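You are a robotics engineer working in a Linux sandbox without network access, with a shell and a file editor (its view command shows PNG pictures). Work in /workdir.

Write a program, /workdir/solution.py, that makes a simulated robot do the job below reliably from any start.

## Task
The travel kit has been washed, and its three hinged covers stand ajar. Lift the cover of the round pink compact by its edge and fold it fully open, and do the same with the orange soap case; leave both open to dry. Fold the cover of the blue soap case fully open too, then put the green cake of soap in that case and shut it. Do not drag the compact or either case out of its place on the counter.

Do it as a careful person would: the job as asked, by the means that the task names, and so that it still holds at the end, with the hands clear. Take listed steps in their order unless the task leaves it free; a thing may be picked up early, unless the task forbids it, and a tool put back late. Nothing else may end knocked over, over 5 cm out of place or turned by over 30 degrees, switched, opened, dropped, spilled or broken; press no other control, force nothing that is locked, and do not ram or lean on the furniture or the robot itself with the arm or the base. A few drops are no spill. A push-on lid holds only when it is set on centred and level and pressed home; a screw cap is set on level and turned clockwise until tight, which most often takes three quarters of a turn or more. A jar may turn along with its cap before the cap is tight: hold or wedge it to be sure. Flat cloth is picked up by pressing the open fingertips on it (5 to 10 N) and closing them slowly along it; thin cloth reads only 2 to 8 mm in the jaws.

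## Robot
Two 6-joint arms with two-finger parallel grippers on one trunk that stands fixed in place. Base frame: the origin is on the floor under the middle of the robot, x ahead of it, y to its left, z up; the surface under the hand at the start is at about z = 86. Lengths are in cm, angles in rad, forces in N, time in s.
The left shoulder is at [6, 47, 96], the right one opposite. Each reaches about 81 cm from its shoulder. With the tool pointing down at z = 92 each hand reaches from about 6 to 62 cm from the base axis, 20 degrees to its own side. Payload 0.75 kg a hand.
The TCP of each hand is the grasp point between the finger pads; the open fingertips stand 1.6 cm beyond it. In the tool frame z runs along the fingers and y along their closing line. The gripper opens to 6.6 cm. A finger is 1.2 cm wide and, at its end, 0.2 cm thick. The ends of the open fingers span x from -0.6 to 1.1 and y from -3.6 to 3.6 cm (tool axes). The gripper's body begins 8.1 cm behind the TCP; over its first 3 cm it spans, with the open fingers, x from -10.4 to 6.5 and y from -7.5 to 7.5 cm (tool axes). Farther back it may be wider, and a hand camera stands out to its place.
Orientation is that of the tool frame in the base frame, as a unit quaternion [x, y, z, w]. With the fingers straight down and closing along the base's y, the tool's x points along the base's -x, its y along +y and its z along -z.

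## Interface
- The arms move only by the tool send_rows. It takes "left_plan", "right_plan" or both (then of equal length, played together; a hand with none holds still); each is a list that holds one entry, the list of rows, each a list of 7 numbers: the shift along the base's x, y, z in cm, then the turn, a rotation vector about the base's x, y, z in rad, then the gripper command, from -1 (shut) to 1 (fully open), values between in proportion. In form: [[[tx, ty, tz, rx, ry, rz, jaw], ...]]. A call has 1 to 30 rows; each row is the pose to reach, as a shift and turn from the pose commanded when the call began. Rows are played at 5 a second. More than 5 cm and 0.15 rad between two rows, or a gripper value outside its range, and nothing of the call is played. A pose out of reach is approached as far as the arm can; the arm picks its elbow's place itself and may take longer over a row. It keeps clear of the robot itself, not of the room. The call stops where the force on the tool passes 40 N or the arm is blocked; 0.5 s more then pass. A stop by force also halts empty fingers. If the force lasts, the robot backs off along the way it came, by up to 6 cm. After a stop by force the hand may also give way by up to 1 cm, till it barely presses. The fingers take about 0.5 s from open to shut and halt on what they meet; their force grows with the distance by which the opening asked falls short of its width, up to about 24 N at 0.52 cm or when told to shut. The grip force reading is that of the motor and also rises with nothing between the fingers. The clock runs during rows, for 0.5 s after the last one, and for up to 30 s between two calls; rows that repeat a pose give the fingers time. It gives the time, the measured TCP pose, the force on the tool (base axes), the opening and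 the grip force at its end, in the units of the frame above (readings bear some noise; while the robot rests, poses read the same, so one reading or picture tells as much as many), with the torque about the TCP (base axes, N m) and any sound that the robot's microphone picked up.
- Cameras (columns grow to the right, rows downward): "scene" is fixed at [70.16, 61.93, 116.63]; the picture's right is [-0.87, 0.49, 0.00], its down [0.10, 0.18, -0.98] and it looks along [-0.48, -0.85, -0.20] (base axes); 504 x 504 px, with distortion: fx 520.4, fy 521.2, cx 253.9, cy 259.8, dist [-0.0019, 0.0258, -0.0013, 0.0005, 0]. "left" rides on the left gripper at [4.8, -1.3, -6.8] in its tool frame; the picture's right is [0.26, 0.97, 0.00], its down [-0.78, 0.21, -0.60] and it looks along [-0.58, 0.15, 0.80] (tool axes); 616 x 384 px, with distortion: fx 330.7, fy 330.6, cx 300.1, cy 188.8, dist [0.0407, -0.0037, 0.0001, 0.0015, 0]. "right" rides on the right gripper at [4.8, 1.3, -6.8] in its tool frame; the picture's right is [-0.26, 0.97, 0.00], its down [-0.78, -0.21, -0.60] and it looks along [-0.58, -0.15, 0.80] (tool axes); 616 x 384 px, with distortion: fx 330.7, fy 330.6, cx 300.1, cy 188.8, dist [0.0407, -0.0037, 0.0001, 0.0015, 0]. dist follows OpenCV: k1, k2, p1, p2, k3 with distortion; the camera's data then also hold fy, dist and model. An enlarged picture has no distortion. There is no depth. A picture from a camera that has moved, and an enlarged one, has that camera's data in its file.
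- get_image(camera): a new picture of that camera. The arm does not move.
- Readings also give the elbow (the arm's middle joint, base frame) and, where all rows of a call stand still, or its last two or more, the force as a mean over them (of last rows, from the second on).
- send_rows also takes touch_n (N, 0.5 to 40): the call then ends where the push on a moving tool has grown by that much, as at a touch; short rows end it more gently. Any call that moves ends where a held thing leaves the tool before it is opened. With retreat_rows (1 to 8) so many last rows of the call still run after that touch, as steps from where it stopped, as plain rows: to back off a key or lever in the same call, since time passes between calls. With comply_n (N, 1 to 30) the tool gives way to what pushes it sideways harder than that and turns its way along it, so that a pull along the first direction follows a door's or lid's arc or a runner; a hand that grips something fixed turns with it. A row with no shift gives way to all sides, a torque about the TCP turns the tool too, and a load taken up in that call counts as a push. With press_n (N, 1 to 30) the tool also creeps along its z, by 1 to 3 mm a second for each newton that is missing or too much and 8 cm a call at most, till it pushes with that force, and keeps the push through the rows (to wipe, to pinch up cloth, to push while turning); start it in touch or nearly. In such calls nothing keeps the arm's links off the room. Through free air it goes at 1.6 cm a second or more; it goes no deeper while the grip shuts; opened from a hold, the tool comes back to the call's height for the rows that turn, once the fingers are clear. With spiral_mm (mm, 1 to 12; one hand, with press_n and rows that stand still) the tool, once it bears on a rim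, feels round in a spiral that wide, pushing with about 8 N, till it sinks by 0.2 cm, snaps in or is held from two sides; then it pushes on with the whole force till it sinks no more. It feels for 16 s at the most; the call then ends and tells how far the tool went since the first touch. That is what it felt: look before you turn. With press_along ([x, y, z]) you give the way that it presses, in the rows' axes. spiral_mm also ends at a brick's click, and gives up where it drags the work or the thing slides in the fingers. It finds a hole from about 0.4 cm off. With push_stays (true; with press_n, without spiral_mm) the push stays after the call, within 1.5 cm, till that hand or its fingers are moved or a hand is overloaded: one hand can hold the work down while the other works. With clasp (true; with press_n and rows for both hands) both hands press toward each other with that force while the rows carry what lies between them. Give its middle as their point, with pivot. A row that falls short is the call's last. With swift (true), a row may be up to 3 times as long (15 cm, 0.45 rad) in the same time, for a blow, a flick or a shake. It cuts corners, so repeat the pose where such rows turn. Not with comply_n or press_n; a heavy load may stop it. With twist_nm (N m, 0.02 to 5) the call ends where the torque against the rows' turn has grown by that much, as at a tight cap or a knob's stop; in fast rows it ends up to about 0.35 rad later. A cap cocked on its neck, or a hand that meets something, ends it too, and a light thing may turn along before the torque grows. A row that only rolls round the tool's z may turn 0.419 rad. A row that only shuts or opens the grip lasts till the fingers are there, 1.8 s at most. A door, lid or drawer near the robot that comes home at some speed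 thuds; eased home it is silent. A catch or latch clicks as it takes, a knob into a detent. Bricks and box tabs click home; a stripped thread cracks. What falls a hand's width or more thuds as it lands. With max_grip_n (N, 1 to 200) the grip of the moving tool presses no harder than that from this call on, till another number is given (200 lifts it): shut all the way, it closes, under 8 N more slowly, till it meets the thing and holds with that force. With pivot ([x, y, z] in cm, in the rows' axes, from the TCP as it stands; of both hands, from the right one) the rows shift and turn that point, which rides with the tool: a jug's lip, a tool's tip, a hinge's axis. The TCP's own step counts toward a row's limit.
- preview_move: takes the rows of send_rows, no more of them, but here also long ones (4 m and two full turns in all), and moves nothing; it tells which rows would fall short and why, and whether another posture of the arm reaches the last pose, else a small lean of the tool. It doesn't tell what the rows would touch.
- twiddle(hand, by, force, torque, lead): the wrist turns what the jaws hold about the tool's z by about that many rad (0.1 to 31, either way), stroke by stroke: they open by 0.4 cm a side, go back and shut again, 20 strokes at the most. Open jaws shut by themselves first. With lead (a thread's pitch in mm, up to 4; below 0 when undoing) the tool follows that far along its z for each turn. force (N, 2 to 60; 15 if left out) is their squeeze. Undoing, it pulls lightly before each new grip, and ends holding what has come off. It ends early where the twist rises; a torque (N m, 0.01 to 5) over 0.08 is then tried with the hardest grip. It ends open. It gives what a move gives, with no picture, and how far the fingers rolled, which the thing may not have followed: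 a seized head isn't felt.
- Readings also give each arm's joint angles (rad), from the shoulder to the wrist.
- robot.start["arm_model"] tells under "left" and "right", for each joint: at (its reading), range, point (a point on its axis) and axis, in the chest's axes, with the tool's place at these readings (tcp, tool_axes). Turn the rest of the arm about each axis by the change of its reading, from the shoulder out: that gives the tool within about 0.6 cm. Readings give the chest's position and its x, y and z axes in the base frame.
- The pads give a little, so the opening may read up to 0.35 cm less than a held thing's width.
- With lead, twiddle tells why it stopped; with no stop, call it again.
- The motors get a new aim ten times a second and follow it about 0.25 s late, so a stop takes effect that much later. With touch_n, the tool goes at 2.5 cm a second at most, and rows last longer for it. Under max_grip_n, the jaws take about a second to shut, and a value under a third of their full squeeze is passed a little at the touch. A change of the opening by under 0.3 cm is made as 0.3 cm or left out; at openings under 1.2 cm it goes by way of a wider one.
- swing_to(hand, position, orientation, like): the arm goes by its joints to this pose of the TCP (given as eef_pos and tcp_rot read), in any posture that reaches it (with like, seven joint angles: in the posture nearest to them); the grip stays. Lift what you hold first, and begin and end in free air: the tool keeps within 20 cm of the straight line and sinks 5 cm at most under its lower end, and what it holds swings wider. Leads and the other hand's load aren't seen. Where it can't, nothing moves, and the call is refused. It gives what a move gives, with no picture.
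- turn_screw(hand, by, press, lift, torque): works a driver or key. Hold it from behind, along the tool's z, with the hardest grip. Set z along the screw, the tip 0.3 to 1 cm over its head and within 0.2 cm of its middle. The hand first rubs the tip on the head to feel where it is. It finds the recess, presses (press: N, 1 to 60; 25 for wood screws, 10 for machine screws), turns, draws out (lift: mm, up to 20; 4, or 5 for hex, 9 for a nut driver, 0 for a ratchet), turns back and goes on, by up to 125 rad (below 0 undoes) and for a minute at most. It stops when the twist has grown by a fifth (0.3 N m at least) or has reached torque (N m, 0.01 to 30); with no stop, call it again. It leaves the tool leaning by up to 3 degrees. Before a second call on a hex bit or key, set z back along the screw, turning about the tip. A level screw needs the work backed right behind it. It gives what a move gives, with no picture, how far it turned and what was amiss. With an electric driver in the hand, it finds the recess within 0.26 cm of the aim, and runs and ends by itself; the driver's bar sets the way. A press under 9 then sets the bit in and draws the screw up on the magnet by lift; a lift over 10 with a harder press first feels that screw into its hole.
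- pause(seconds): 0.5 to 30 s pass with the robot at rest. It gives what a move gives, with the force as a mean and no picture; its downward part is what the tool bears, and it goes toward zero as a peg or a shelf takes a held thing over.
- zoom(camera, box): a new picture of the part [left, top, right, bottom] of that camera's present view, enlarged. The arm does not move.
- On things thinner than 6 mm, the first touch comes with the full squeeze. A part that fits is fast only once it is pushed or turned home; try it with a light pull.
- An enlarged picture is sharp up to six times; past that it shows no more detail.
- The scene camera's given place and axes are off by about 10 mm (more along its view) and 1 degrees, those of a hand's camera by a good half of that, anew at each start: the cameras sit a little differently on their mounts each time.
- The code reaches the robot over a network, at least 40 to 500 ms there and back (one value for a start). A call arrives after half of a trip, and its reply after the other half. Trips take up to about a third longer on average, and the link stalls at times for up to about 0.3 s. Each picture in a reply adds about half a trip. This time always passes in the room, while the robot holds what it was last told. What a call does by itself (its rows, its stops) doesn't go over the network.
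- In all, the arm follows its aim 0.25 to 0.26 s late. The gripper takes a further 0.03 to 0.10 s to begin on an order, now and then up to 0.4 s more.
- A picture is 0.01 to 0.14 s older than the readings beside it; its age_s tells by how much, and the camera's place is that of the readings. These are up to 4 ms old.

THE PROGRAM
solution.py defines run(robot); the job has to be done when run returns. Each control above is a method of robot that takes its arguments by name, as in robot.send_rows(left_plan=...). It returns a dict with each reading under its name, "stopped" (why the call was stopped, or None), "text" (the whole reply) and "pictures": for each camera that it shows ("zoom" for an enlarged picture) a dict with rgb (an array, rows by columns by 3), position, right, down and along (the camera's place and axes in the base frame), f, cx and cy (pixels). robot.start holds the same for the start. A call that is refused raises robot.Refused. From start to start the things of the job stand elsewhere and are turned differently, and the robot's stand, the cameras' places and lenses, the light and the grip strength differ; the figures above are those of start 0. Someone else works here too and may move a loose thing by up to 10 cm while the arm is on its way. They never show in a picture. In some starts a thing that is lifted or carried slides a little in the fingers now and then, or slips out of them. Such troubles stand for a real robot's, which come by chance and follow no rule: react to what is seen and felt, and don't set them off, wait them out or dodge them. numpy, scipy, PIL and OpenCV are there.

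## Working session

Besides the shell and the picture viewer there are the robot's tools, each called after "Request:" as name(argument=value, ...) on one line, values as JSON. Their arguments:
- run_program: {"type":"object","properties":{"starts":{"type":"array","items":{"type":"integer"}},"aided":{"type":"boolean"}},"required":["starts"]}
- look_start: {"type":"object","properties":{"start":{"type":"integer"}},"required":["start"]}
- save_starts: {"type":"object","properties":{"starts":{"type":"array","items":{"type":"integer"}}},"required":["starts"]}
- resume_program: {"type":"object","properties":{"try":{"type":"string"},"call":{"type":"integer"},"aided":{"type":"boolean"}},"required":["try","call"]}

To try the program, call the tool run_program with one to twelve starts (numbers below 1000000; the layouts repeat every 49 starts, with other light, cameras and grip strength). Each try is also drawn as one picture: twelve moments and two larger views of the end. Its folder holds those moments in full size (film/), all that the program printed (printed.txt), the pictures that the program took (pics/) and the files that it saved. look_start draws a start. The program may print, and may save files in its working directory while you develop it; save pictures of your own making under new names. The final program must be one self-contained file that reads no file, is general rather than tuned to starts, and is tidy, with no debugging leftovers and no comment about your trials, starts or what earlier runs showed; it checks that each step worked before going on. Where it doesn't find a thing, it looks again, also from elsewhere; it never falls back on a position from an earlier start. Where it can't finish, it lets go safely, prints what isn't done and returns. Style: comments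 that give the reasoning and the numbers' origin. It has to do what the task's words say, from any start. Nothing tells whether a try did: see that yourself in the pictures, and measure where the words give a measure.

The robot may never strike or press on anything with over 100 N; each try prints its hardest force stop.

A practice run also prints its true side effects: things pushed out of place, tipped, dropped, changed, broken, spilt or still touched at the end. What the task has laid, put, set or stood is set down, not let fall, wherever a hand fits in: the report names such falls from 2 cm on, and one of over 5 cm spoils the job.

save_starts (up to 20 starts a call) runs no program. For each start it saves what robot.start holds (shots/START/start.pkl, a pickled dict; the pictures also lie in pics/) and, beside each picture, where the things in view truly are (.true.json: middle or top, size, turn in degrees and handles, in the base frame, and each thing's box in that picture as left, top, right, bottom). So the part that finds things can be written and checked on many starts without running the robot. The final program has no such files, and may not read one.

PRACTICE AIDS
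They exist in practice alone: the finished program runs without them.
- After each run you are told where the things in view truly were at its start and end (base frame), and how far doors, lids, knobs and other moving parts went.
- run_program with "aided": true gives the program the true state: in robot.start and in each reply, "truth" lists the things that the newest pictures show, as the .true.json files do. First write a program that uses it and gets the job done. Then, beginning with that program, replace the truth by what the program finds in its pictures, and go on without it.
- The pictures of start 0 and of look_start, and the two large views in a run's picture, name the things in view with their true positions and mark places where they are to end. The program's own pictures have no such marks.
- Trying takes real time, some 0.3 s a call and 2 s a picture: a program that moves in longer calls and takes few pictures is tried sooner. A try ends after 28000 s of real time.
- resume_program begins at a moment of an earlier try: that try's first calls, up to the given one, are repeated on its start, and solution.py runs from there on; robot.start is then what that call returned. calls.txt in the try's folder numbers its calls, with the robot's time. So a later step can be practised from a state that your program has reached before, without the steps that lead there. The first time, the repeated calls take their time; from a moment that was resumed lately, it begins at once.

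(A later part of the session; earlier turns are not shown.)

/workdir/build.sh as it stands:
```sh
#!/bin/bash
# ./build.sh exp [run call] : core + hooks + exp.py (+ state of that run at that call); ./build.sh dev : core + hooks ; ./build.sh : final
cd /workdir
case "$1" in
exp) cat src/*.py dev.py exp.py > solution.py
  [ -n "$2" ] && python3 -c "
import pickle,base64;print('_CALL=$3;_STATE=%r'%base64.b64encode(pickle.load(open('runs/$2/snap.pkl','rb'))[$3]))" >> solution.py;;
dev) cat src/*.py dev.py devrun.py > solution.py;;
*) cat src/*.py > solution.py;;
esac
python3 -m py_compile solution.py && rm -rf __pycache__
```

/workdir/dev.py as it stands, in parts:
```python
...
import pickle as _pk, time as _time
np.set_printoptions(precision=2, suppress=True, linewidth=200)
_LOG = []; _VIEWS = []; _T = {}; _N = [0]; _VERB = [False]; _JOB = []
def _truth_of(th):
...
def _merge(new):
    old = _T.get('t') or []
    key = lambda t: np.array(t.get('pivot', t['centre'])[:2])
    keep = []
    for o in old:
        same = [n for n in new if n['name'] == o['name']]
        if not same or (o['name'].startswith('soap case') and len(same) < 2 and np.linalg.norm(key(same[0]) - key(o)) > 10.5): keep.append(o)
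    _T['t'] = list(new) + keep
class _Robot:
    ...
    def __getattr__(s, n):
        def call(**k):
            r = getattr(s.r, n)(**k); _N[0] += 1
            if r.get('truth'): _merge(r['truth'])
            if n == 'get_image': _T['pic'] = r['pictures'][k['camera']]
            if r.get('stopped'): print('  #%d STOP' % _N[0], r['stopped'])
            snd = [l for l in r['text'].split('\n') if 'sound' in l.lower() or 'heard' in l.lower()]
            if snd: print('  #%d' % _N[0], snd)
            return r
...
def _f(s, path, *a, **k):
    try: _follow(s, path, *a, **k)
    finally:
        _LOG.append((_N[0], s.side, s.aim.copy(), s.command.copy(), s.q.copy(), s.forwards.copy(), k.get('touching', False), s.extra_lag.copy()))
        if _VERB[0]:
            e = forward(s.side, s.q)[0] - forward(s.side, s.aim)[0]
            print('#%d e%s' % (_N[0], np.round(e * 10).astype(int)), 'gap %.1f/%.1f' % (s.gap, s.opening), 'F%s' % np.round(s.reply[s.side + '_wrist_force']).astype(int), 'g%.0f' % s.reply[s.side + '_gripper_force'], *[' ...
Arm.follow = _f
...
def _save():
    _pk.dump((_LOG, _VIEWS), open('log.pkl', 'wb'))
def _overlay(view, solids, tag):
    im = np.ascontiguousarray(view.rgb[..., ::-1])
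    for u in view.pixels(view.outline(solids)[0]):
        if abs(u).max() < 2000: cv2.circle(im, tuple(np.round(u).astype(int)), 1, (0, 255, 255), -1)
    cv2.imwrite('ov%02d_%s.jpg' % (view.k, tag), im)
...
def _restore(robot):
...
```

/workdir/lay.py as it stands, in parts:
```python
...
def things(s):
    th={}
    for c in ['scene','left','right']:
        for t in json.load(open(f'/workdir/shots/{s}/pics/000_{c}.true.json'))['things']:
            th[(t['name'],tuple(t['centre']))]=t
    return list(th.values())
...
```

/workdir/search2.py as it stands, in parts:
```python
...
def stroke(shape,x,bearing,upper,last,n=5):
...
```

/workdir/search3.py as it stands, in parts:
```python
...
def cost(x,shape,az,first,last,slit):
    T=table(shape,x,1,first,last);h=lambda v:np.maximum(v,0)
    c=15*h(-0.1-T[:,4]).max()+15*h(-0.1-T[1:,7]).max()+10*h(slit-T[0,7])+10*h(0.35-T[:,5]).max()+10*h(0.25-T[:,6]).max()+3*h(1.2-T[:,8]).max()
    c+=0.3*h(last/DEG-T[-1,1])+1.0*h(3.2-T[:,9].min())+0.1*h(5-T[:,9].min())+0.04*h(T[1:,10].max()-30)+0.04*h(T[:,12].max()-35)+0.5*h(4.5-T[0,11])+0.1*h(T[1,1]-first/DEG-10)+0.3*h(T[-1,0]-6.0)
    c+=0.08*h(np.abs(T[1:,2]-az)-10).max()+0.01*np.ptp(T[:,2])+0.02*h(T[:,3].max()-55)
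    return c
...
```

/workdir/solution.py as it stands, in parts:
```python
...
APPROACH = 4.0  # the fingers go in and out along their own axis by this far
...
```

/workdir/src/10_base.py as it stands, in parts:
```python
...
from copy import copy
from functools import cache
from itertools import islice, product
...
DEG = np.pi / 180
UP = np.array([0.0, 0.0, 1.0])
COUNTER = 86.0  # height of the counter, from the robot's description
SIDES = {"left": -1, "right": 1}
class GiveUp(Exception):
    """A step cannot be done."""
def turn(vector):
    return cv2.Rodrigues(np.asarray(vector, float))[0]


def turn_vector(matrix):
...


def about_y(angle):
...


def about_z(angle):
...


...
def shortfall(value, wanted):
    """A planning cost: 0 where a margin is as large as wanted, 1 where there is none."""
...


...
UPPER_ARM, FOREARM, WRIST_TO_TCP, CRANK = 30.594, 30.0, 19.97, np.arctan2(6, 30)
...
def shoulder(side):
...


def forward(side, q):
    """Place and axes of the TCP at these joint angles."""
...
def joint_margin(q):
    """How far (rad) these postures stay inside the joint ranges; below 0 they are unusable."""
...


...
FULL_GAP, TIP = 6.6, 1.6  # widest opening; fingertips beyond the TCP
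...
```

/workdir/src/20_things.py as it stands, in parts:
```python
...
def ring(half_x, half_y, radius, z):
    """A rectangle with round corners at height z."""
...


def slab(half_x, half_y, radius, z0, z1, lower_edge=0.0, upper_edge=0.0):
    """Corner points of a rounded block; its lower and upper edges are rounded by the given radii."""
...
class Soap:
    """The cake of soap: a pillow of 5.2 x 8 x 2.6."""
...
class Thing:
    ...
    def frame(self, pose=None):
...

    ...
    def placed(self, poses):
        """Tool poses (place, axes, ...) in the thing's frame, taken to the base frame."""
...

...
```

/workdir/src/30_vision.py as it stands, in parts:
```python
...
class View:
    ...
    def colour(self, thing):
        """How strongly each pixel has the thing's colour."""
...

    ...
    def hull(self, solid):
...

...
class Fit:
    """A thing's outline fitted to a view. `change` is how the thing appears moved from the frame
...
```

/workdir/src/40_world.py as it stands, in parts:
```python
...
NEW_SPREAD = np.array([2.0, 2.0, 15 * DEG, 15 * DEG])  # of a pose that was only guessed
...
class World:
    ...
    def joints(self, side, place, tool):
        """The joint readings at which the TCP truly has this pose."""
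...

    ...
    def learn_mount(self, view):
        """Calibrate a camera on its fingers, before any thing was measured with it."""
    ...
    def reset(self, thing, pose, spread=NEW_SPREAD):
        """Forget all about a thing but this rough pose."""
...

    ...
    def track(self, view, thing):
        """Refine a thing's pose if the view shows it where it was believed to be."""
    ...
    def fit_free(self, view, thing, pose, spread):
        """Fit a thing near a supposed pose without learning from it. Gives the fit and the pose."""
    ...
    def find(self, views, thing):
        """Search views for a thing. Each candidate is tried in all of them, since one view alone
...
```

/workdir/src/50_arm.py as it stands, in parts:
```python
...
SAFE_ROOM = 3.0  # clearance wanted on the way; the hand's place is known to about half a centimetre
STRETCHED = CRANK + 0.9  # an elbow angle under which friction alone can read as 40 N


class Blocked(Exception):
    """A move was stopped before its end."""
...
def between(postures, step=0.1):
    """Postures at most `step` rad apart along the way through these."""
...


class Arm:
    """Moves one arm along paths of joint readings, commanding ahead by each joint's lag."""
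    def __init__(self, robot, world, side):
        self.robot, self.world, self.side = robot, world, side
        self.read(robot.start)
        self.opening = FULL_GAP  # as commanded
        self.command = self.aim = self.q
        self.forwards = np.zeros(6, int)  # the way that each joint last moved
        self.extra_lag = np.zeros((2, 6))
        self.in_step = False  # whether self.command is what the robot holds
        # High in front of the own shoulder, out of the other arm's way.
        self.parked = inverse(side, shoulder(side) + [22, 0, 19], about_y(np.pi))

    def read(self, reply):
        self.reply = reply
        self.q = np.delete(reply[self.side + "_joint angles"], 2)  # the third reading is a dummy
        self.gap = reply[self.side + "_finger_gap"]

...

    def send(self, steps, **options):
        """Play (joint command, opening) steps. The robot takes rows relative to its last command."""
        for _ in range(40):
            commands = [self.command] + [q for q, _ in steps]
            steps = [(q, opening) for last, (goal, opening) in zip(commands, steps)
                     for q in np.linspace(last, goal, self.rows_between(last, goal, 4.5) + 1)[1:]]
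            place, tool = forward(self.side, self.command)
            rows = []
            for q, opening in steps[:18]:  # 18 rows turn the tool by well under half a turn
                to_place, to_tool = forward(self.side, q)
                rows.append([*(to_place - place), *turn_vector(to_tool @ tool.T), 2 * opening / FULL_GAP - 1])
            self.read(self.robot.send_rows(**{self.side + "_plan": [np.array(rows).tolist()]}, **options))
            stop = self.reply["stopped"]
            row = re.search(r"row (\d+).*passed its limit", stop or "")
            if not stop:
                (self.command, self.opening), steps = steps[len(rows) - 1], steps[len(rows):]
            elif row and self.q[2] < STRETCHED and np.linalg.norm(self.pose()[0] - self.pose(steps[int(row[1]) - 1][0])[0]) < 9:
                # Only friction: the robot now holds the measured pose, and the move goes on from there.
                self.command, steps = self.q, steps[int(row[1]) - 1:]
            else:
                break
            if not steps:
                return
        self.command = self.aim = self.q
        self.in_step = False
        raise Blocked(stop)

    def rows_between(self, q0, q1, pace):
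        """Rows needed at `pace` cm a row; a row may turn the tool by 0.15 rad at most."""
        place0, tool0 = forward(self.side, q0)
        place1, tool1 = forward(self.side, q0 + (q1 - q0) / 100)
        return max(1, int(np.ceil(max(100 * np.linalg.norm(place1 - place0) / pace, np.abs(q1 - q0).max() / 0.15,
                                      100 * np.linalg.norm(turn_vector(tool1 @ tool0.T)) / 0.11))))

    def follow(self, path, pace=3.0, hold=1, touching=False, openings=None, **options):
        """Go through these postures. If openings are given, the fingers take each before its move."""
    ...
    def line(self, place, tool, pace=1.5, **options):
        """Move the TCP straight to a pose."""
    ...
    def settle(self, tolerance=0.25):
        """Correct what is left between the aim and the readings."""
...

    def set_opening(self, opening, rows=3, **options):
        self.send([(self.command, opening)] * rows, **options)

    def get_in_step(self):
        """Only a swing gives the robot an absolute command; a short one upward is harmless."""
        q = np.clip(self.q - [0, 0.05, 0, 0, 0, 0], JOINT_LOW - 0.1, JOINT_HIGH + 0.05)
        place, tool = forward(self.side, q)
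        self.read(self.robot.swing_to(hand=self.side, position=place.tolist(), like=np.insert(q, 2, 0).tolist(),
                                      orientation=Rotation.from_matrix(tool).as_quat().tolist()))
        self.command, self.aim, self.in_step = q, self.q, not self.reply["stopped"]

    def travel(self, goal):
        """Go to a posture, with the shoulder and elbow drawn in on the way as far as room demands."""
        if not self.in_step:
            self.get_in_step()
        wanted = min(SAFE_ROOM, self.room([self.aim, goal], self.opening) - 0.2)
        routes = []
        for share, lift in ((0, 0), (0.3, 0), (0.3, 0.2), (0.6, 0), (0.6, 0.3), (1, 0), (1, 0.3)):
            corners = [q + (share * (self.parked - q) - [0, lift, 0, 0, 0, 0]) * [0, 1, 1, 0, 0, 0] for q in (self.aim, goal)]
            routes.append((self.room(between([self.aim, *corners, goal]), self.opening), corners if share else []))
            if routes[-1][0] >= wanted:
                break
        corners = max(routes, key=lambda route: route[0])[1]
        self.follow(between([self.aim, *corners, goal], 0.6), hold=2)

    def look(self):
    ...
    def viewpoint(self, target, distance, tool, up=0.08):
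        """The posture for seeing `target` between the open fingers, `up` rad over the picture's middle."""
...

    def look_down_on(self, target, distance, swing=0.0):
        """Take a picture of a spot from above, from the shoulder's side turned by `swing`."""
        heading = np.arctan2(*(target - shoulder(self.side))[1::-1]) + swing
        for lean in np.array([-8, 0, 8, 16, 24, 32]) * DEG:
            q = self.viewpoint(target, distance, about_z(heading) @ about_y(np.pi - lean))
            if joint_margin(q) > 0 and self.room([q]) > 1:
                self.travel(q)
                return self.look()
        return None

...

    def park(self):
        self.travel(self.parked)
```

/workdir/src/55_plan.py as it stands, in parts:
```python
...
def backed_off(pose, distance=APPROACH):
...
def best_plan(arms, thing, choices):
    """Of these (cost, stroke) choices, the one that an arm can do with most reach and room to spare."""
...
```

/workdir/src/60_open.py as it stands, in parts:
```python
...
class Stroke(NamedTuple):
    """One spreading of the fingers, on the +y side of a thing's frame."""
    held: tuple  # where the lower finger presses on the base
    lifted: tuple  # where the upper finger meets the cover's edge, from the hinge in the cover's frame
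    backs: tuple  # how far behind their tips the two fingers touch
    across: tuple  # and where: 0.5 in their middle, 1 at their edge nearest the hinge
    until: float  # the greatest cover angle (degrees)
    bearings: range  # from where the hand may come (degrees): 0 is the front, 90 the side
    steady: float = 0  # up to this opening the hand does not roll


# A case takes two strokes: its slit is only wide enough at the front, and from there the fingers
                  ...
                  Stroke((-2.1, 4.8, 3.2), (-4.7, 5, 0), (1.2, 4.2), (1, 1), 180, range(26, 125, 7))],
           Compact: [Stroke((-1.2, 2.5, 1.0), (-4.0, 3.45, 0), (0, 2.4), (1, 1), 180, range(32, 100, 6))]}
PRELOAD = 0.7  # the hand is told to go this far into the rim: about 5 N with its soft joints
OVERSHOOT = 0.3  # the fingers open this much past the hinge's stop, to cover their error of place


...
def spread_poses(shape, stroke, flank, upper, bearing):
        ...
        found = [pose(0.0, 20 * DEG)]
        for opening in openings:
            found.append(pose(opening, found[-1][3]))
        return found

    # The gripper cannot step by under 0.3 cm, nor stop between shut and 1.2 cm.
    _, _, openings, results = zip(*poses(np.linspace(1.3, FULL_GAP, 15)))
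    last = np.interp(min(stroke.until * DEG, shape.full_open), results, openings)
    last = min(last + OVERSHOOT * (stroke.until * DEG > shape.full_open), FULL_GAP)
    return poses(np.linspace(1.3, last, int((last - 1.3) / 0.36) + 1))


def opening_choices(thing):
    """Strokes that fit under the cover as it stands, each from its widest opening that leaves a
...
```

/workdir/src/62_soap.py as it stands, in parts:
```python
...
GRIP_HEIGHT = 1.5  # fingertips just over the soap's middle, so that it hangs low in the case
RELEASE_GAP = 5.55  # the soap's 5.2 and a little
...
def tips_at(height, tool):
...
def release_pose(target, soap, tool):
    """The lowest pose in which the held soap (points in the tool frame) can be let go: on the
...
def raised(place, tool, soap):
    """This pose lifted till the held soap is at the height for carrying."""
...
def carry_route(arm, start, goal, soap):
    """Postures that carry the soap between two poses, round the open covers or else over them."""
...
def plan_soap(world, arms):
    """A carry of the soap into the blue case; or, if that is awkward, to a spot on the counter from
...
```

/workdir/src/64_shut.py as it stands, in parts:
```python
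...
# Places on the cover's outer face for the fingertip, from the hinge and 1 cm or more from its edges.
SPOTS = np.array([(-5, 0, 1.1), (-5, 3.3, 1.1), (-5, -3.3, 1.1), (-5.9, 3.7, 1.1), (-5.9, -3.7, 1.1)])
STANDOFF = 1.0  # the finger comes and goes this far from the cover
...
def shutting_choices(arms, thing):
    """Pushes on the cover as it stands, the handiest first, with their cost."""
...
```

```bash
cd /workdir; python3 - <<'EOF'
p='src/50_arm.py'; s=open(p).read()
s=s.replace('''STRETCHED = CRANK + 0.9  # an elbow angle under which friction alone can read as 40 N
''','''STRETCHED = CRANK + 0.8  # an elbow angle under which friction alone can read as 40 N
STOP_SAG = np.array([0, 0.6, 0.55, 0, 0, 0]) * DEG  # how far the joints sink below their command after a stop
''')
i=s.index("    def send("); j=s.index("    def rows_between")
s=s[:i]+'''    def send(self, steps, **options):
        """Play (joint command, opening) steps. The robot takes rows relative to its last command."""
        stops = 0
        while steps:
            commands = [self.command] + [q for q, _ in steps]
            steps = [(q, opening) for last, (goal, opening) in zip(commands, steps)
                     for q in np.linspace(last, goal, self.rows_between(last, goal, 4.5) + 1)[1:]]
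            place, tool = forward(self.side, self.command)
            rows = []
            for q, opening in steps[:18]:  # 18 rows turn the tool by well under half a turn
                to_place, to_tool = forward(self.side, q)
                rows.append([*(to_place - place), *turn_vector(to_tool @ tool.T), 2 * opening / FULL_GAP - 1])
            self.read(self.robot.send_rows(**{self.side + "_plan": [np.array(rows).tolist()]}, **options))
            if not self.reply["stopped"]:
                (self.command, self.opening), steps = steps[len(rows) - 1], steps[len(rows):]
                continue
            self.command, self.in_step, stops = self.q - STOP_SAG, False, stops + 1
            row = re.search(r"row (\\d+).*passed its limit", self.reply["stopped"])
            if not row or self.q[2] > STRETCHED or stops > 6:
                self.aim = self.q
                raise Blocked(self.reply["stopped"])
            steps = steps[int(row[1]) - 1:]  # only friction: the move goes on

'''+s[j:]
s=s.replace("def travel(self, goal):","def travel(self, goal, pace=3.0):").replace("self.follow(between([self.aim, *corners, goal], 0.6), hold=2)","self.follow(between([self.aim, *corners, goal], 0.4), pace=pace, hold=2)")
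i=s.index("    def look_down_on"); j=s.index("    def park")
s=s[:i]+'''    def overhead(self, target, distance, swing=0.0):
        """A posture for seeing a spot from above, from the shoulder's side turned by `swing`."""
        heading = np.arctan2(*(target - shoulder(self.side))[1::-1]) + swing
        for lean in np.array([-8, 0, 8, 16, 24, 32]) * DEG:
            q = self.viewpoint(target, distance, about_z(heading) @ about_y(np.pi - lean))
            if joint_margin(q) > 0 and q[2] > STRETCHED - 0.1 and self.room([q]) > 1:
                return q
        return None

    def views_of(self, spots):
        """Pictures from above of those (place, distance, swing) that the arm can get to see."""
        views = []
        for spot in spots:
            q = self.overhead(*spot)
            if q is not None:
                self.travel(q)
                self.set_opening(FULL_GAP)
                views.append(self.look())
        return views

    def lookout(self, thing, near):
        """A posture for a close picture of a thing, with its cost. Best is one that differs little
        from the posture `near`, so that the arm errs alike in both, with a free way between them."""
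        tool, target = self.pose(near)[1], thing.frame()[0] + 3.5 * UP
        upright = np.cross(tool[:, 2], -UP)
        there = min(self.room([near], 0.0), SAFE_ROOM)
        found = [(1.0, self.overhead(target, 27))]
        for steeper, distance in ((0, 21), (0.4, 21), (0, 25), (0.4, 25), (0.8, 23), (-0.3, 23), (0.4, 30), (0.8, 30)):
            q = self.viewpoint(target, distance, turn(steeper * upright) @ tool, up=0.17)
            if joint_margin(q) > 0 and np.abs(q - near).max() < 1.5 and q[2] > STRETCHED - 0.15:
                room = min(self.room([q]), self.room(between([q, near], 0.15), 0.0))
                if room > min(there, 1) - 0.3:
                    found.append((shortfall(room + SAFE_ROOM - there, SAFE_ROOM) + 0.02 * len(found), q))
                if room > there - 0.2:
                    break
        return min((f for f in found if f[1] is not None), key=lambda f: f[0], default=(np.inf, None))

'''+s[j:]
s=s.replace('''    def set_opening(self, opening, rows=3, **options):
        self.send([(self.command, opening)] * rows, **options)
''','''    def set_opening(self, opening, **options):
        if opening != self.opening or options:
            self.send([(self.command, opening)] * 3, **options)
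''')
open(p,'w').write(s)

p='src/60_open.py'; s=open(p).read()
s=s.replace("    steady: float = 0  # up to this opening the hand does not roll\n","    steady: float = 0  # up to this opening the hand does not roll\n    overshoot: float = 0.3  # the fingers open this much past the hinge's stop, to cover errors of place\n")
s=s.replace("OVERSHOOT = 0.3  # the fingers open this much past the hinge's stop, to cover their error of place\n","")
s=s.replace("last + OVERSHOOT *","last + stroke.overshoot *").replace("180, range(32, 100, 6))]}","180, range(32, 100, 6), overshoot=0)]}")
open(p,'w').write(s)

p='src/40_world.py'; s=open(p).read()
s+='''
    def soap_in_case(self, view):
        """The shares of the blue case's mouth that show green, and that green covers just outside it."""
        origin, heading = self.blue.frame()
        green = (view.colour(self.soap) > self.soap.saturation) & (view.free > 0)
        masks = []
        for outline in (ring(3.6, 5.2, 1.4, 3.2), slab(4.4, 6, 2, 3.2, 5)):
            masks.append(np.zeros_like(view.free))
            cv2.fillConvexPoly(masks[-1], np.round(view.hull(outline @ heading.T + origin)).astype(np.int32), 1)
        mouth, around = masks[0] > 0, masks[1] > masks[0]
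        return green[mouth].sum() / max(mouth.sum(), 1), green[around].sum() / max(mouth.sum(), 1)
'''
open(p,'w').write(s)

open('src/70_job.py','w').write('''

# ---------------------------------------------------------------- the job

OPEN_ENOUGH, SHUT_ENOUGH = 5 * DEG, 3 * DEG  # a cover's angle is measured to about 1.5 degrees
PRESS_HOME = 2.0  # the hand is told to go this far into the shut cover: about 15 N
SOAP_GRIP = 15  # N
ATTEMPTS = 7


class Job:
    def __init__(self, robot):
        self.robot, self.world = robot, World()
        self.arms = [Arm(robot, self.world, side) for side in SIDES]
        self.working = None

    def take(self, arm):
        """Let this arm work; the other one gets out of its way."""
        if self.working not in (None, arm):
            self.working.park()
        self.working = arm

    def overview(self, distance=44, swing=0.0):
        """Three pictures of the counter from each hand."""
        views = []
        for arm in self.arms:
            self.take(arm)
            views += arm.views_of([(np.array([43, -SIDES[arm.side] * y, COUNTER]), distance, swing) for y in (18, 1, -16)])
        return views

    def survey(self):
        """Calibrate the cameras and find all four things."""
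        for arm in self.arms:
            arm.park()
        views = self.overview()
        for side in SIDES:
            any(self.world.learn_mount(view) for view in views if view.side == side)
        for thing in self.world.things:
            for swing in (0.5, -0.5, None):
                if self.world.find(views, thing):
                    break
                if swing is None:
                    raise GiveUp(f"{thing.name} is nowhere to be seen")
                views += self.overview(38, swing)

    def locate(self, thing):
        """Look for a thing that is not where it was: round its last place, then all over the counter."""
        views, last = [], thing.frame()[0]
        for arm in sorted(self.arms, key=lambda arm: arm is not self.working):
            self.take(arm)
            views += arm.views_of([(last, 40, 0), (last, 33, 0.5), (last, 33, -0.5)])
            if self.world.find(views, thing):
                return
        if not self.world.find(views + self.overview(), thing):
            raise GiveUp(f"{thing.name} is nowhere to be seen")

    def measure(self, arm, thing, lookout):
        """Measure a thing from close by. Tells whether it is about as it was believed to be."""
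        believed = thing.pose
        self.take(arm)
        arm.travel(lookout)
        arm.set_opening(FULL_GAP)
        self.view = arm.look()
        if not self.world.track(self.view, thing):
            self.locate(thing)
            return False
        return np.all(np.abs(thing.pose - believed) < [1.5, 1.5, 6 * DEG, 2.5 * DEG])

    def reach_for(self, arm, thing, lookout, poses):
        """Measure a thing and bring the hand to the first of these poses in its frame. Tells whether
        the thing is still there, so that the hand may go on."""
        if not self.measure(arm, thing, lookout):
            return False
        place, tool, opening, _ = thing.placed(poses)[0]
        arm.set_opening(opening)
        arm.travel(arm.joints(place, tool), pace=2)
        view = arm.look()
        _entry(self, view, thing)
        return True

    def spread(self, arm, poses):
        """Put the fingers in under a cover and spread them."""
        _, (place, tool, _, _), *stroke, _ = poses
        arm.line(place - 1.5 * tool[:, 2] + 0.15 * UP, tool)
        arm.settle()
        arm.line(place + 0.15 * UP, tool, pace=0.7)
        arm.line(place - PRELOAD * UP, tool, touching=True)
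        for place, tool, opening, _ in stroke:
            arm.follow([arm.joints(place - PRELOAD * UP, tool)], openings=[opening], touching=True)
            if arm.gap < opening - 0.25:  # the cover is at its stop, or a finger has caught
                break
        # The lower finger lets go of the base before the fingers shut, or it would drag it along.
        arm.follow([arm.joints(place + 0.1 * UP, tool)], openings=[arm.gap - 0.4], touching=True)
        arm.set_opening(0)
        arm.line(place + 0.1 * UP - APPROACH * tool[:, 2], tool)

    def push(self, arm, poses):
        """Push a cover toward shut, and press it home if it gets there."""
        _, (place, tool, _, _), *stroke, clear, away = poses
        arm.line(place, tool)
        arm.follow([arm.joints(place, tool) for place, tool, _, _ in stroke], pace=0.5, touching=True)
        place, _, _, angle = stroke[-1]
        if angle == 0:
            arm.line(place - PRESS_HOME * UP, tool, pace=0.5, hold=3, touching=True)
        arm.line(*clear[:2], pace=0.7)
        arm.line(*away[:2])

    def move_cover(self, thing, goal):
        """Work on a cover, stroke by stroke, till it is seen to be fully open or shut."""
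        for _ in range(ATTEMPTS):
            choices = opening_choices(thing) if goal else islice(shutting_choices(self.arms, thing), 300)
            arm, lookout, poses, info = best_plan(self.arms, thing, choices)
            print('plan', thing.name[4:], arm.side, np.round(info, 2))
            if self.reach_for(arm, thing, lookout, poses):
                try:
                    (self.spread if goal else self.push)(arm, thing.placed(poses))
                except Blocked:
                    arm.withdraw(0)
                self.world.reset(thing, [*thing.pose[:3], min(poses[-1][3], thing.shape.full_open)], NEW_SPREAD / 2)
                self.measure(arm, thing, lookout)
                if abs(thing.pose[3] - goal) < (OPEN_ENOUGH if goal else SHUT_ENOUGH):
                    return
        raise GiveUp(f"the cover of {thing.name} stays at {thing.pose[3] / DEG:.0f} degrees")

    def soap_in_hand(self, arm, grip):
        """Where the soap truly sits in the hand (the TCP's pose in its frame), from a picture."""
        view, (place, tool) = arm.look(), arm.pose()
        heading = tool @ grip[1].T
        spread = np.zeros((7, 7))
        spread[:3, :3] = tool @ np.diag([0.7, 0.15, 0.5]) ** 2 @ tool.T
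        spread[3:6, 3:6] = tool @ np.diag(np.array([3, 8, 2]) * DEG) ** 2 @ tool.T
        spread[6, 6] = 1
        origin = place - heading @ grip[0]
        fit = Fit(view, self.world.soap, origin, heading, 0, spread, reaches=(40, 28, 18, 12, 8, 5, 5))
        _inhand(self, arm, view, fit, origin, heading, tool)
        heading = turn(fit.change[3:6]) @ heading
        return (place - origin - fit.change[:3]) @ heading, heading.T @ tool

    def carry(self, carry):
        """From just before the soap: take it, carry it low to its target and set it down."""
        arm, grip = carry.arm, tips_at(GRIP_HEIGHT, carry.take)
        (place, tool), = self.world.soap.placed([grip])
        arm.line(place - 2 * tool[:, 2], tool)
        arm.settle()
        arm.line(place, tool, pace=0.7)
        arm.settle()
        arm.set_opening(0, max_grip_n=SOAP_GRIP)
        if not 4.6 < arm.gap < 5.6:
            raise Blocked("the fingers did not close on the soap's width")
        soap = (Soap.base - grip[0]) @ grip[1]
        start = raised(place, tool, soap)
        route = carry_route(arm, start, raised(*release_pose(carry.target, soap, carry.leave), soap), soap)
        if route is None:
            raise Blocked("there is no way for the soap")
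        arm.line(*start)
        arm.follow(route, pace=2)
        grip = self.soap_in_hand(arm, grip)
        place, tool = release_pose(carry.target, (Soap.base - grip[0]) @ grip[1], carry.leave)
        arm.line(place + UP, tool, pace=0.7)
        arm.settle()
        arm.line(place, tool, pace=0.5)
        arm.set_opening(RELEASE_GAP)
        arm.line(place + 1.5 * UP, tool)
        arm.withdraw(FULL_GAP)

    def put_soap_in(self):
        soap, blue = self.world.soap, self.world.blue
        for _ in range(ATTEMPTS):
            carry, lookout = plan_soap(self.world, self.arms)
            arm, grip = carry.arm, backed_off((*tips_at(GRIP_HEIGHT, carry.take), FULL_GAP, 0))
            print('plan soap', arm.side, 'cost %.2f' % carry.cost, 'direct' if carry.target is blue else carry.target.pose[:2])
            beside = arm.lookout(carry.target, arm.joints(*carry.target.placed([backed_off(tips_at(3, carry.leave))])[0]))[1]
            if carry.target is blue and not self.measure(arm, blue, beside):
                continue
            if not self.reach_for(arm, soap, lookout, [grip]):
                continue
            try:
                self.carry(carry)
                self.world.reset(soap, [*carry.target.pose[:3], 0], NEW_SPREAD / 2)
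            except Blocked as stop:
                print('carry', stop)
                self.world.reset(soap, [*arm.pose()[0][:2], *soap.pose[2:]])
                arm.withdraw(FULL_GAP)
            if carry.target is blue:
                self.world.reset(blue, blue.pose, NEW_SPREAD / 3)
                self.measure(arm, blue, beside)
                within, around = self.world.soap_in_case(self.view)
                print('soap in case %.2f %.3f' % (within, around))
                if within > 0.15:
                    return
                self.locate(soap)
            else:
                self.measure(arm, soap, beside)
        raise GiveUp("the soap does not get into the case")


def run(robot):
    job = Job(robot)
    world = job.world
    steps = [("finding the things", job.survey),
             *[(f"opening {thing.name}", partial(job.move_cover, thing, thing.shape.full_open)) for thing in world.things[:3]],
             ("putting the soap in", job.put_soap_in),
             ("shutting the blue case", partial(job.move_cover, world.blue, 0))]
    try:
        while steps:
            steps[0][1]()
            steps.pop(0)
    except (GiveUp, Blocked, robot.Refused) as trouble:
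        print(f"Stopped: {trouble}. Not done: {', '.join(name for name, _ in steps)}.")
    job.working.park()
''')
p='src/50_arm.py'; s=open(p).read()
s=s.replace('''    def get_in_step(self):''','''    def withdraw(self, opening):
        """Let go of whatever the fingers hold or bear on, and back off along them."""
        self.set_opening(opening, max_grip_n=200)
        place, tool = self.pose(self.aim)
        self.follow([self.joints(place - step * tool[:, 2] + 0.2 * UP, tool) for step in (1.5, 3, 4.5)], pace=1.5)

    def get_in_step(self):''')
open(p,'w').write(s)
p='src/10_base.py'; s=open(p).read()
s=s.replace("from functools import cache","from functools import cache, partial")
open(p,'w').write(s)
EOF
cat >> dev.py <<'EOF'
def _entry(J, view, th):
    f, pose = J.world.fit_free(view, th, th.pose, NEW_SPREAD / 20)
    print(' #%d entry %d q %.2f seen %.2f' % (view.n, view.k, f.quality, f.seen), f.change[:3], 'true', _truth_of(th)); _overlay(view, f.solids, 'entry')
def _inhand(J, arm, view, fit, origin, heading, tool):
    print(' #%d in hand %d q %.2f seen %.2f' % (view.n, view.k, fit.quality, fit.seen), fit.change[:3] @ tool, fit.change[3:6] @ tool / DEG); _overlay(view, fit.solids, 'hand')
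EOF
cat > devrun.py <<'EOF'
_run = run; _init = Job.__init__
def _i(s, r): _init(s, r); _JOB.append(s)
Job.__init__ = _i
def run(robot):
    try: _run(_Robot(robot))
    finally: _save()
EOF
cat > exp.py <<'EOF'
def run(robot):
    try:
        J = _restore(robot); W = J.world; b = W.blue
        _VERB[0] = [b]
        J.arms[1].in_step = False
        W.reset(W.soap, [*b.pose[:3], 0])
        J.move_cover(b, 0)
    finally: _save()
EOF
./build.sh exp 015_start0 175
```

```text
(no output)
```

Request:
resume_program(try="015_start0", call=175, aided=true)

```text
start 0: the program ran to its end; ended at 401 s after 31 calls; force stops 0; side effects: none; picture: runs/021_start0/film.png
truly, at the start (base frame, cm): compact lid middle [47.8, -25.0, 90.0], turned to 50.0 degrees (shut 0.0, open 125.0); soap case lid middle [57.1, -5.5, 91.5], turned to 29.8 degrees (shut 0.0, open 130.0); soap case lid middle [37.0, 8.0, 91.5], turned to 29.8 degrees (shut 0.0, open 130.0); cake of soap middle [37.7, -12.3, 87.3], turned 107.0 degrees; soap case middle [56.8, -6.1, 87.6], turned -30.0 degrees; soap case middle [36.3, 8.0, 87.6], turned -90.0 degrees; powder compact middle [46.3, -25.0, 86.5], turned -90.0 degrees; press stud middle [56.6, 16.5, 86.7], turned -96.0 degrees; press stud middle [56.5, 19.2, 86.7], turned -100.0 degrees; press stud middle [56.8, 21.8, 86.7], turned -88.0 degrees; press stud middle [59.1, 16.6, 86.7], turned -91.0 degrees; stud tray middle [58.9, 18.0, 86.7], turned -90.0 degrees; press stud middle [59.1, 19.4, 86.7], turned -100.0 degrees; press stud middle [59.2, 21.9, 86.7], turned -99.0 degrees; tailor chalk middle [54.9, 30.9, 86.3], turned 20.0 degrees; measuring jug middle [56.2, -50.0, 93.2], turned -60.0 degrees
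truly, at the end (base frame, cm): compact lid middle [53.4, -23.5, 89.8], turned to 124.9 degrees (shut 0.0, open 125.0); soap case lid middle [57.0, -5.4, 89.8], turned to -0.0 degrees (shut 0.0, open 130.0); soap case lid middle [42.3, 7.9, 91.6], turned to 129.8 degrees (shut 0.0, open 130.0); cake of soap middle [56.8, -5.2, 87.7], turned -29.0 degrees; soap case middle [57.0, -5.4, 87.6], turned -28.0 degrees; powder compact middle [47.7, -24.4, 86.5], turned -81.0 degrees; dosing cup middle [66.2, -34.0, 89.0], turned 0.0 degrees; soap case middle [36.3, 7.8, 87.6], turned -90.0 degrees; press stud middle [56.6, 16.5, 86.7], turned -96.0 degrees; press stud middle [59.1, 16.6, 86.7], turned -91.0 degrees; stud tray middle [58.9, 18.0, 86.7], turned -90.0 degrees; measuring jug middle [56.2, -50.0, 93.2], turned -60.0 degrees; press stud middle [56.5, 19.2, 86.7], turned -100.0 degrees; press stud middle [59.1, 19.4, 86.7], turned -100.0 degrees; press stud middle [56.8, 21.8, 86.7], turned -88.0 degrees; thimble middle [53.9, 45.0, 87.1], turned 0.0 degrees
truly, parts that move: compact lid turns from 0 (shut) to 125 (open) degrees: 50 at the start, 50 to 124.9 on the way, 124.9 at the end; soap case lid turns from 0 (shut) to 130 (open) degrees: 29.8 at the start, 29.8 to 29.8 on the way, 29.8 at the end; soap case lid turns from 0 (shut) to 130 (open) degrees: 29.8 at the start, 29.8 to 29.8 on the way, 29.8 at the end; soap case lid turns from 0 (shut) to 130 (open) degrees: 126.8 at the start, -0 to 126.8 on the way, -0 at the end; soap case lid turns from 0 (shut) to 130 (open) degrees: 129.8 at the start, 129.8 to 129.8 on the way, 129.8 at the end; press lever turns from 0 (shut) to 38 (open) degrees: -0 at the start, -0 to -0 on the way, -0 at the end;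 press ram slides from 0 (shut) to 38 (open) mm: 0 at the start, 0 to 0 on the way, 0 at the end
plan blue case left [234.    66.   200.     6.6    0.     1.     0.82   0.04   2.83   0.02   0.21]
#178 e[ 0  1 -1] gap 6.6/6.6 F[13  1  9] g0 57 -5.4 87.6 -28 0 126.8 |
#180 e[ 0  0 -1] gap 6.6/6.6 F[-13  12   0] g0 57 -5.4 87.6 -28 0 126.8 |
 #181 view 50 blue case q 0.70 seen 0.81 est [ 57.08  -6.18 -30.06 128.94] chg [ 0.31  0.36 -0.06] true [57.0, -5.4, 87.6, -28.0, 0, 126.8]
#183 e[ 2  0 -1] gap 6.6/6.6 F[-15   9   2] g0 57 -5.4 87.6 -28 0 126.8 |
 #184 entry 51 q 0.57 seen 0.32 [0.01 0.12 0.09] true [57.0, -5.4, 87.6, -28.0, 0, 126.8]
#185 e[ 0 -2 -1] gap 6.6/6.6 F[-16  12   3] g0 57 -5.4 87.6 -28 0 126.8 |
#186 e[ 0 -1 -3] gap 6.6/6.6 F[-15  13   2] g0 57 -5.4 87.6 -28 0 48.1 |
#187 e[ 0 -1  3] gap 6.6/6.6 F[ 15 -12  -6] g0 57 -5.4 87.6 -28 0 47.3 |
#188 e[-1  0  3] gap 6.6/6.6 F[ 17 -14  -4] g0 57 -5.4 87.6 -28 0 47.3 |
#189 e[ 0 -1  1] gap 6.6/6.6 F[ 17 -14  -3] g0 57 -5.4 87.6 -28 0 47.3 |
 #190 view 52 blue case q 0.74 seen 1.00 est [ 57.11  -6.11 -29.55  47.5 ] chg [0.05 0.08 0.02] true [57.0, -5.4, 87.6, -28.0, 0, 47.3]
plan blue case right [  0.    51.   200.     0.     0.     0.99   0.97   0.08   1.8    0.02   0.6 ]
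#192 e[2 0 0] gap 6.6/6.6 F[10 -2  6] g0 57 -5.4 87.6 -28 0 47.3 |
#194 e[ 1  1 -1] gap 6.6/6.6 F[ 3 -1  7] g0 57 -5.4 87.6 -28 0 47.3 |
 #195 view 53 blue case q 0.69 seen 1.00 est [ 57.12  -6.   -29.29  47.46] chg [-0.05  0.25  0.03] true [57.0, -5.4, 87.6, -28.0, 0, 47.3]
#197 e[-2  0 -3] gap 0.0/0.0 F[-17 -12  -3] g18 57 -5.4 87.6 -28 0 47.3 |
 #198 entry 54 q 0.97 seen 0.23 [-0.07 -0.1  -0.06] true [57.0, -5.4, 87.6, -28.0, 0, 47.3]
#199 e[-1 -1 -3] gap 0.0/0.0 F[-20 -13   0] g18 57 -5.4 87.6 -28 0 47.3 |
#200 e[2 0 4] gap 0.0/0.0 F[5 3 9] g19 57 -5.4 87.6 -28 0 2.6 |
  #201 ['heard: click']
#201 e[ 5  1 21] gap 0.0/0.0 F[ 7  4 14] g18 57 -5.4 87.6 -28 0 0.2 |
#202 e[ 1 -3  0] gap 0.0/0.0 F[ 2  1 -8] g18 57 -5.4 87.6 -28 0 -0 |
#203 e[-1  1 -3] gap 0.0/0.0 F[18 12 -4] g19 57 -5.4 87.6 -28 0 -0 |
#204 e[ 1 -2 -5] gap 0.0/0.0 F[17  9 -4] g18 57 -5.4 87.6 -28 0 -0 |
 #206 view 55 blue case q 0.73 seen 1.00 est [ 57.16  -5.91 -28.31   0.24] chg [ 0.04  0.09 -0.07] true [57.0, -5.4, 87.6, -28.0, 0, -0.0]
```

```bash
cd /workdir
python3 - <<'EOF'
p='src/70_job.py'; s=open(p).read()
s=s.replace('''PRESS_HOME = 2.0  # the hand is told to go this far into the shut cover: about 15 N
''','''PRESS_DEPTHS = (1.5, 2.5, 3.5, 4.3)  # commanded into the cover till its catch clicks: 7 N a cm
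''')
s=s.replace('''        arm.line(place, tool)
        arm.follow([arm.joints(place, tool) for place, tool, _, _ in stroke], pace=0.5, touching=True)
        place, _, _, angle = stroke[-1]
        if angle == 0:
            arm.line(place - PRESS_HOME * UP, tool, pace=0.5, hold=3, touching=True)
''','''        arm.line(place, tool)
        arm.clicked = False
        arm.follow([arm.joints(place, tool) for place, tool, _, _ in stroke], pace=0.5, touching=True)
        place, _, _, angle = stroke[-1]
        for depth in PRESS_DEPTHS if angle == 0 else ():
            arm.line(place - depth * UP, tool, pace=0.5, hold=2, touching=True)
            if arm.clicked:
                break
''')
s=s.replace('''                if abs(thing.pose[3] - goal) < (OPEN_ENOUGH if goal else SHUT_ENOUGH):
''','''                # A cover that only rests on its catch stands 2.5 degrees open: the click tells better.
                if abs(thing.pose[3] - goal) < (NEAR_ENOUGH if goal or arm.clicked else 1 * DEG):
''').replace("OPEN_ENOUGH, SHUT_ENOUGH = 5 * DEG, 3 * DEG","NEAR_ENOUGH = 5 * DEG")
open(p,'w').write(s)
p='src/50_arm.py'; s=open(p).read()
s=s.replace('''        self.read(robot.start)
''','''        self.clicked = False  # whether a catch was heard
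        self.read(robot.start)
''').replace('''        self.reply = reply
''','''        self.reply = reply
        self.clicked |= "heard: click" in reply.get("text", "")
''')
open(p,'w').write(s)
p='src/64_shut.py'; s=open(p).read()
s=s.replace("SPOTS = np.array([(-5, 0, 1.1),","SPOTS = np.array([(-5.6, 0, 1.1),")
open(p,'w').write(s)
p='dev.py'; s=open(p).read()
s=s.replace("np.set_printoptions(precision=2","import builtins as _bi\n_F = open('dev.log', 'w')\ndef print(*a):\n    _bi.print(*a, file=_F, flush=True)\n    if str(a[0]).startswith('Stopped'): _bi.print(*a)\nnp.set_printoptions(precision=2")
s=s.replace("if 'sound' in l.lower() or 'heard' in l.lower()]","if 'sound' in l.lower() or 'heard' in l.lower()]\n            if snd: snd.append(r.get('heard'))")
s=s.replace("""            if r.get('truth'): _merge(r['truth'])
""","""            if r.get('truth'): _merge(r['truth'])
            _ALL.append((_N[0], n, r.get('time_s'), r.get('truth')))
""").replace("_LOG = [];","_LOG = []; _ALL = [];").replace("    _pk.dump((_LOG, _VIEWS), open('log.pkl', 'wb'))","    _pk.dump((_LOG, _VIEWS), open('log.pkl', 'wb')); _pk.dump(_ALL, open('all.pkl', 'wb'))")
s=s.replace("""        if _VERB[0]:
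            e =""","""        if _VERB[0] or _CUR:
            e =""").replace("for t in _VERB[0]])","for t in _VERB[0] or _CUR])").replace("_LOG = [];","_CUR = []; _LOG = [];",1)
s+='''_mc = Job.move_cover
def _mc2(s, th, g): _CUR[:] = [th]; _mc(s, th, g)
Job.move_cover = _mc2
_ps = Job.put_soap_in
def _ps2(s): _CUR[:] = [s.world.soap, s.world.blue]; _ps(s)
Job.put_soap_in = _ps2
'''
open(p,'w').write(s)
EOF
./build.sh dev; grep -c . solution.py
```

```text
1330
```

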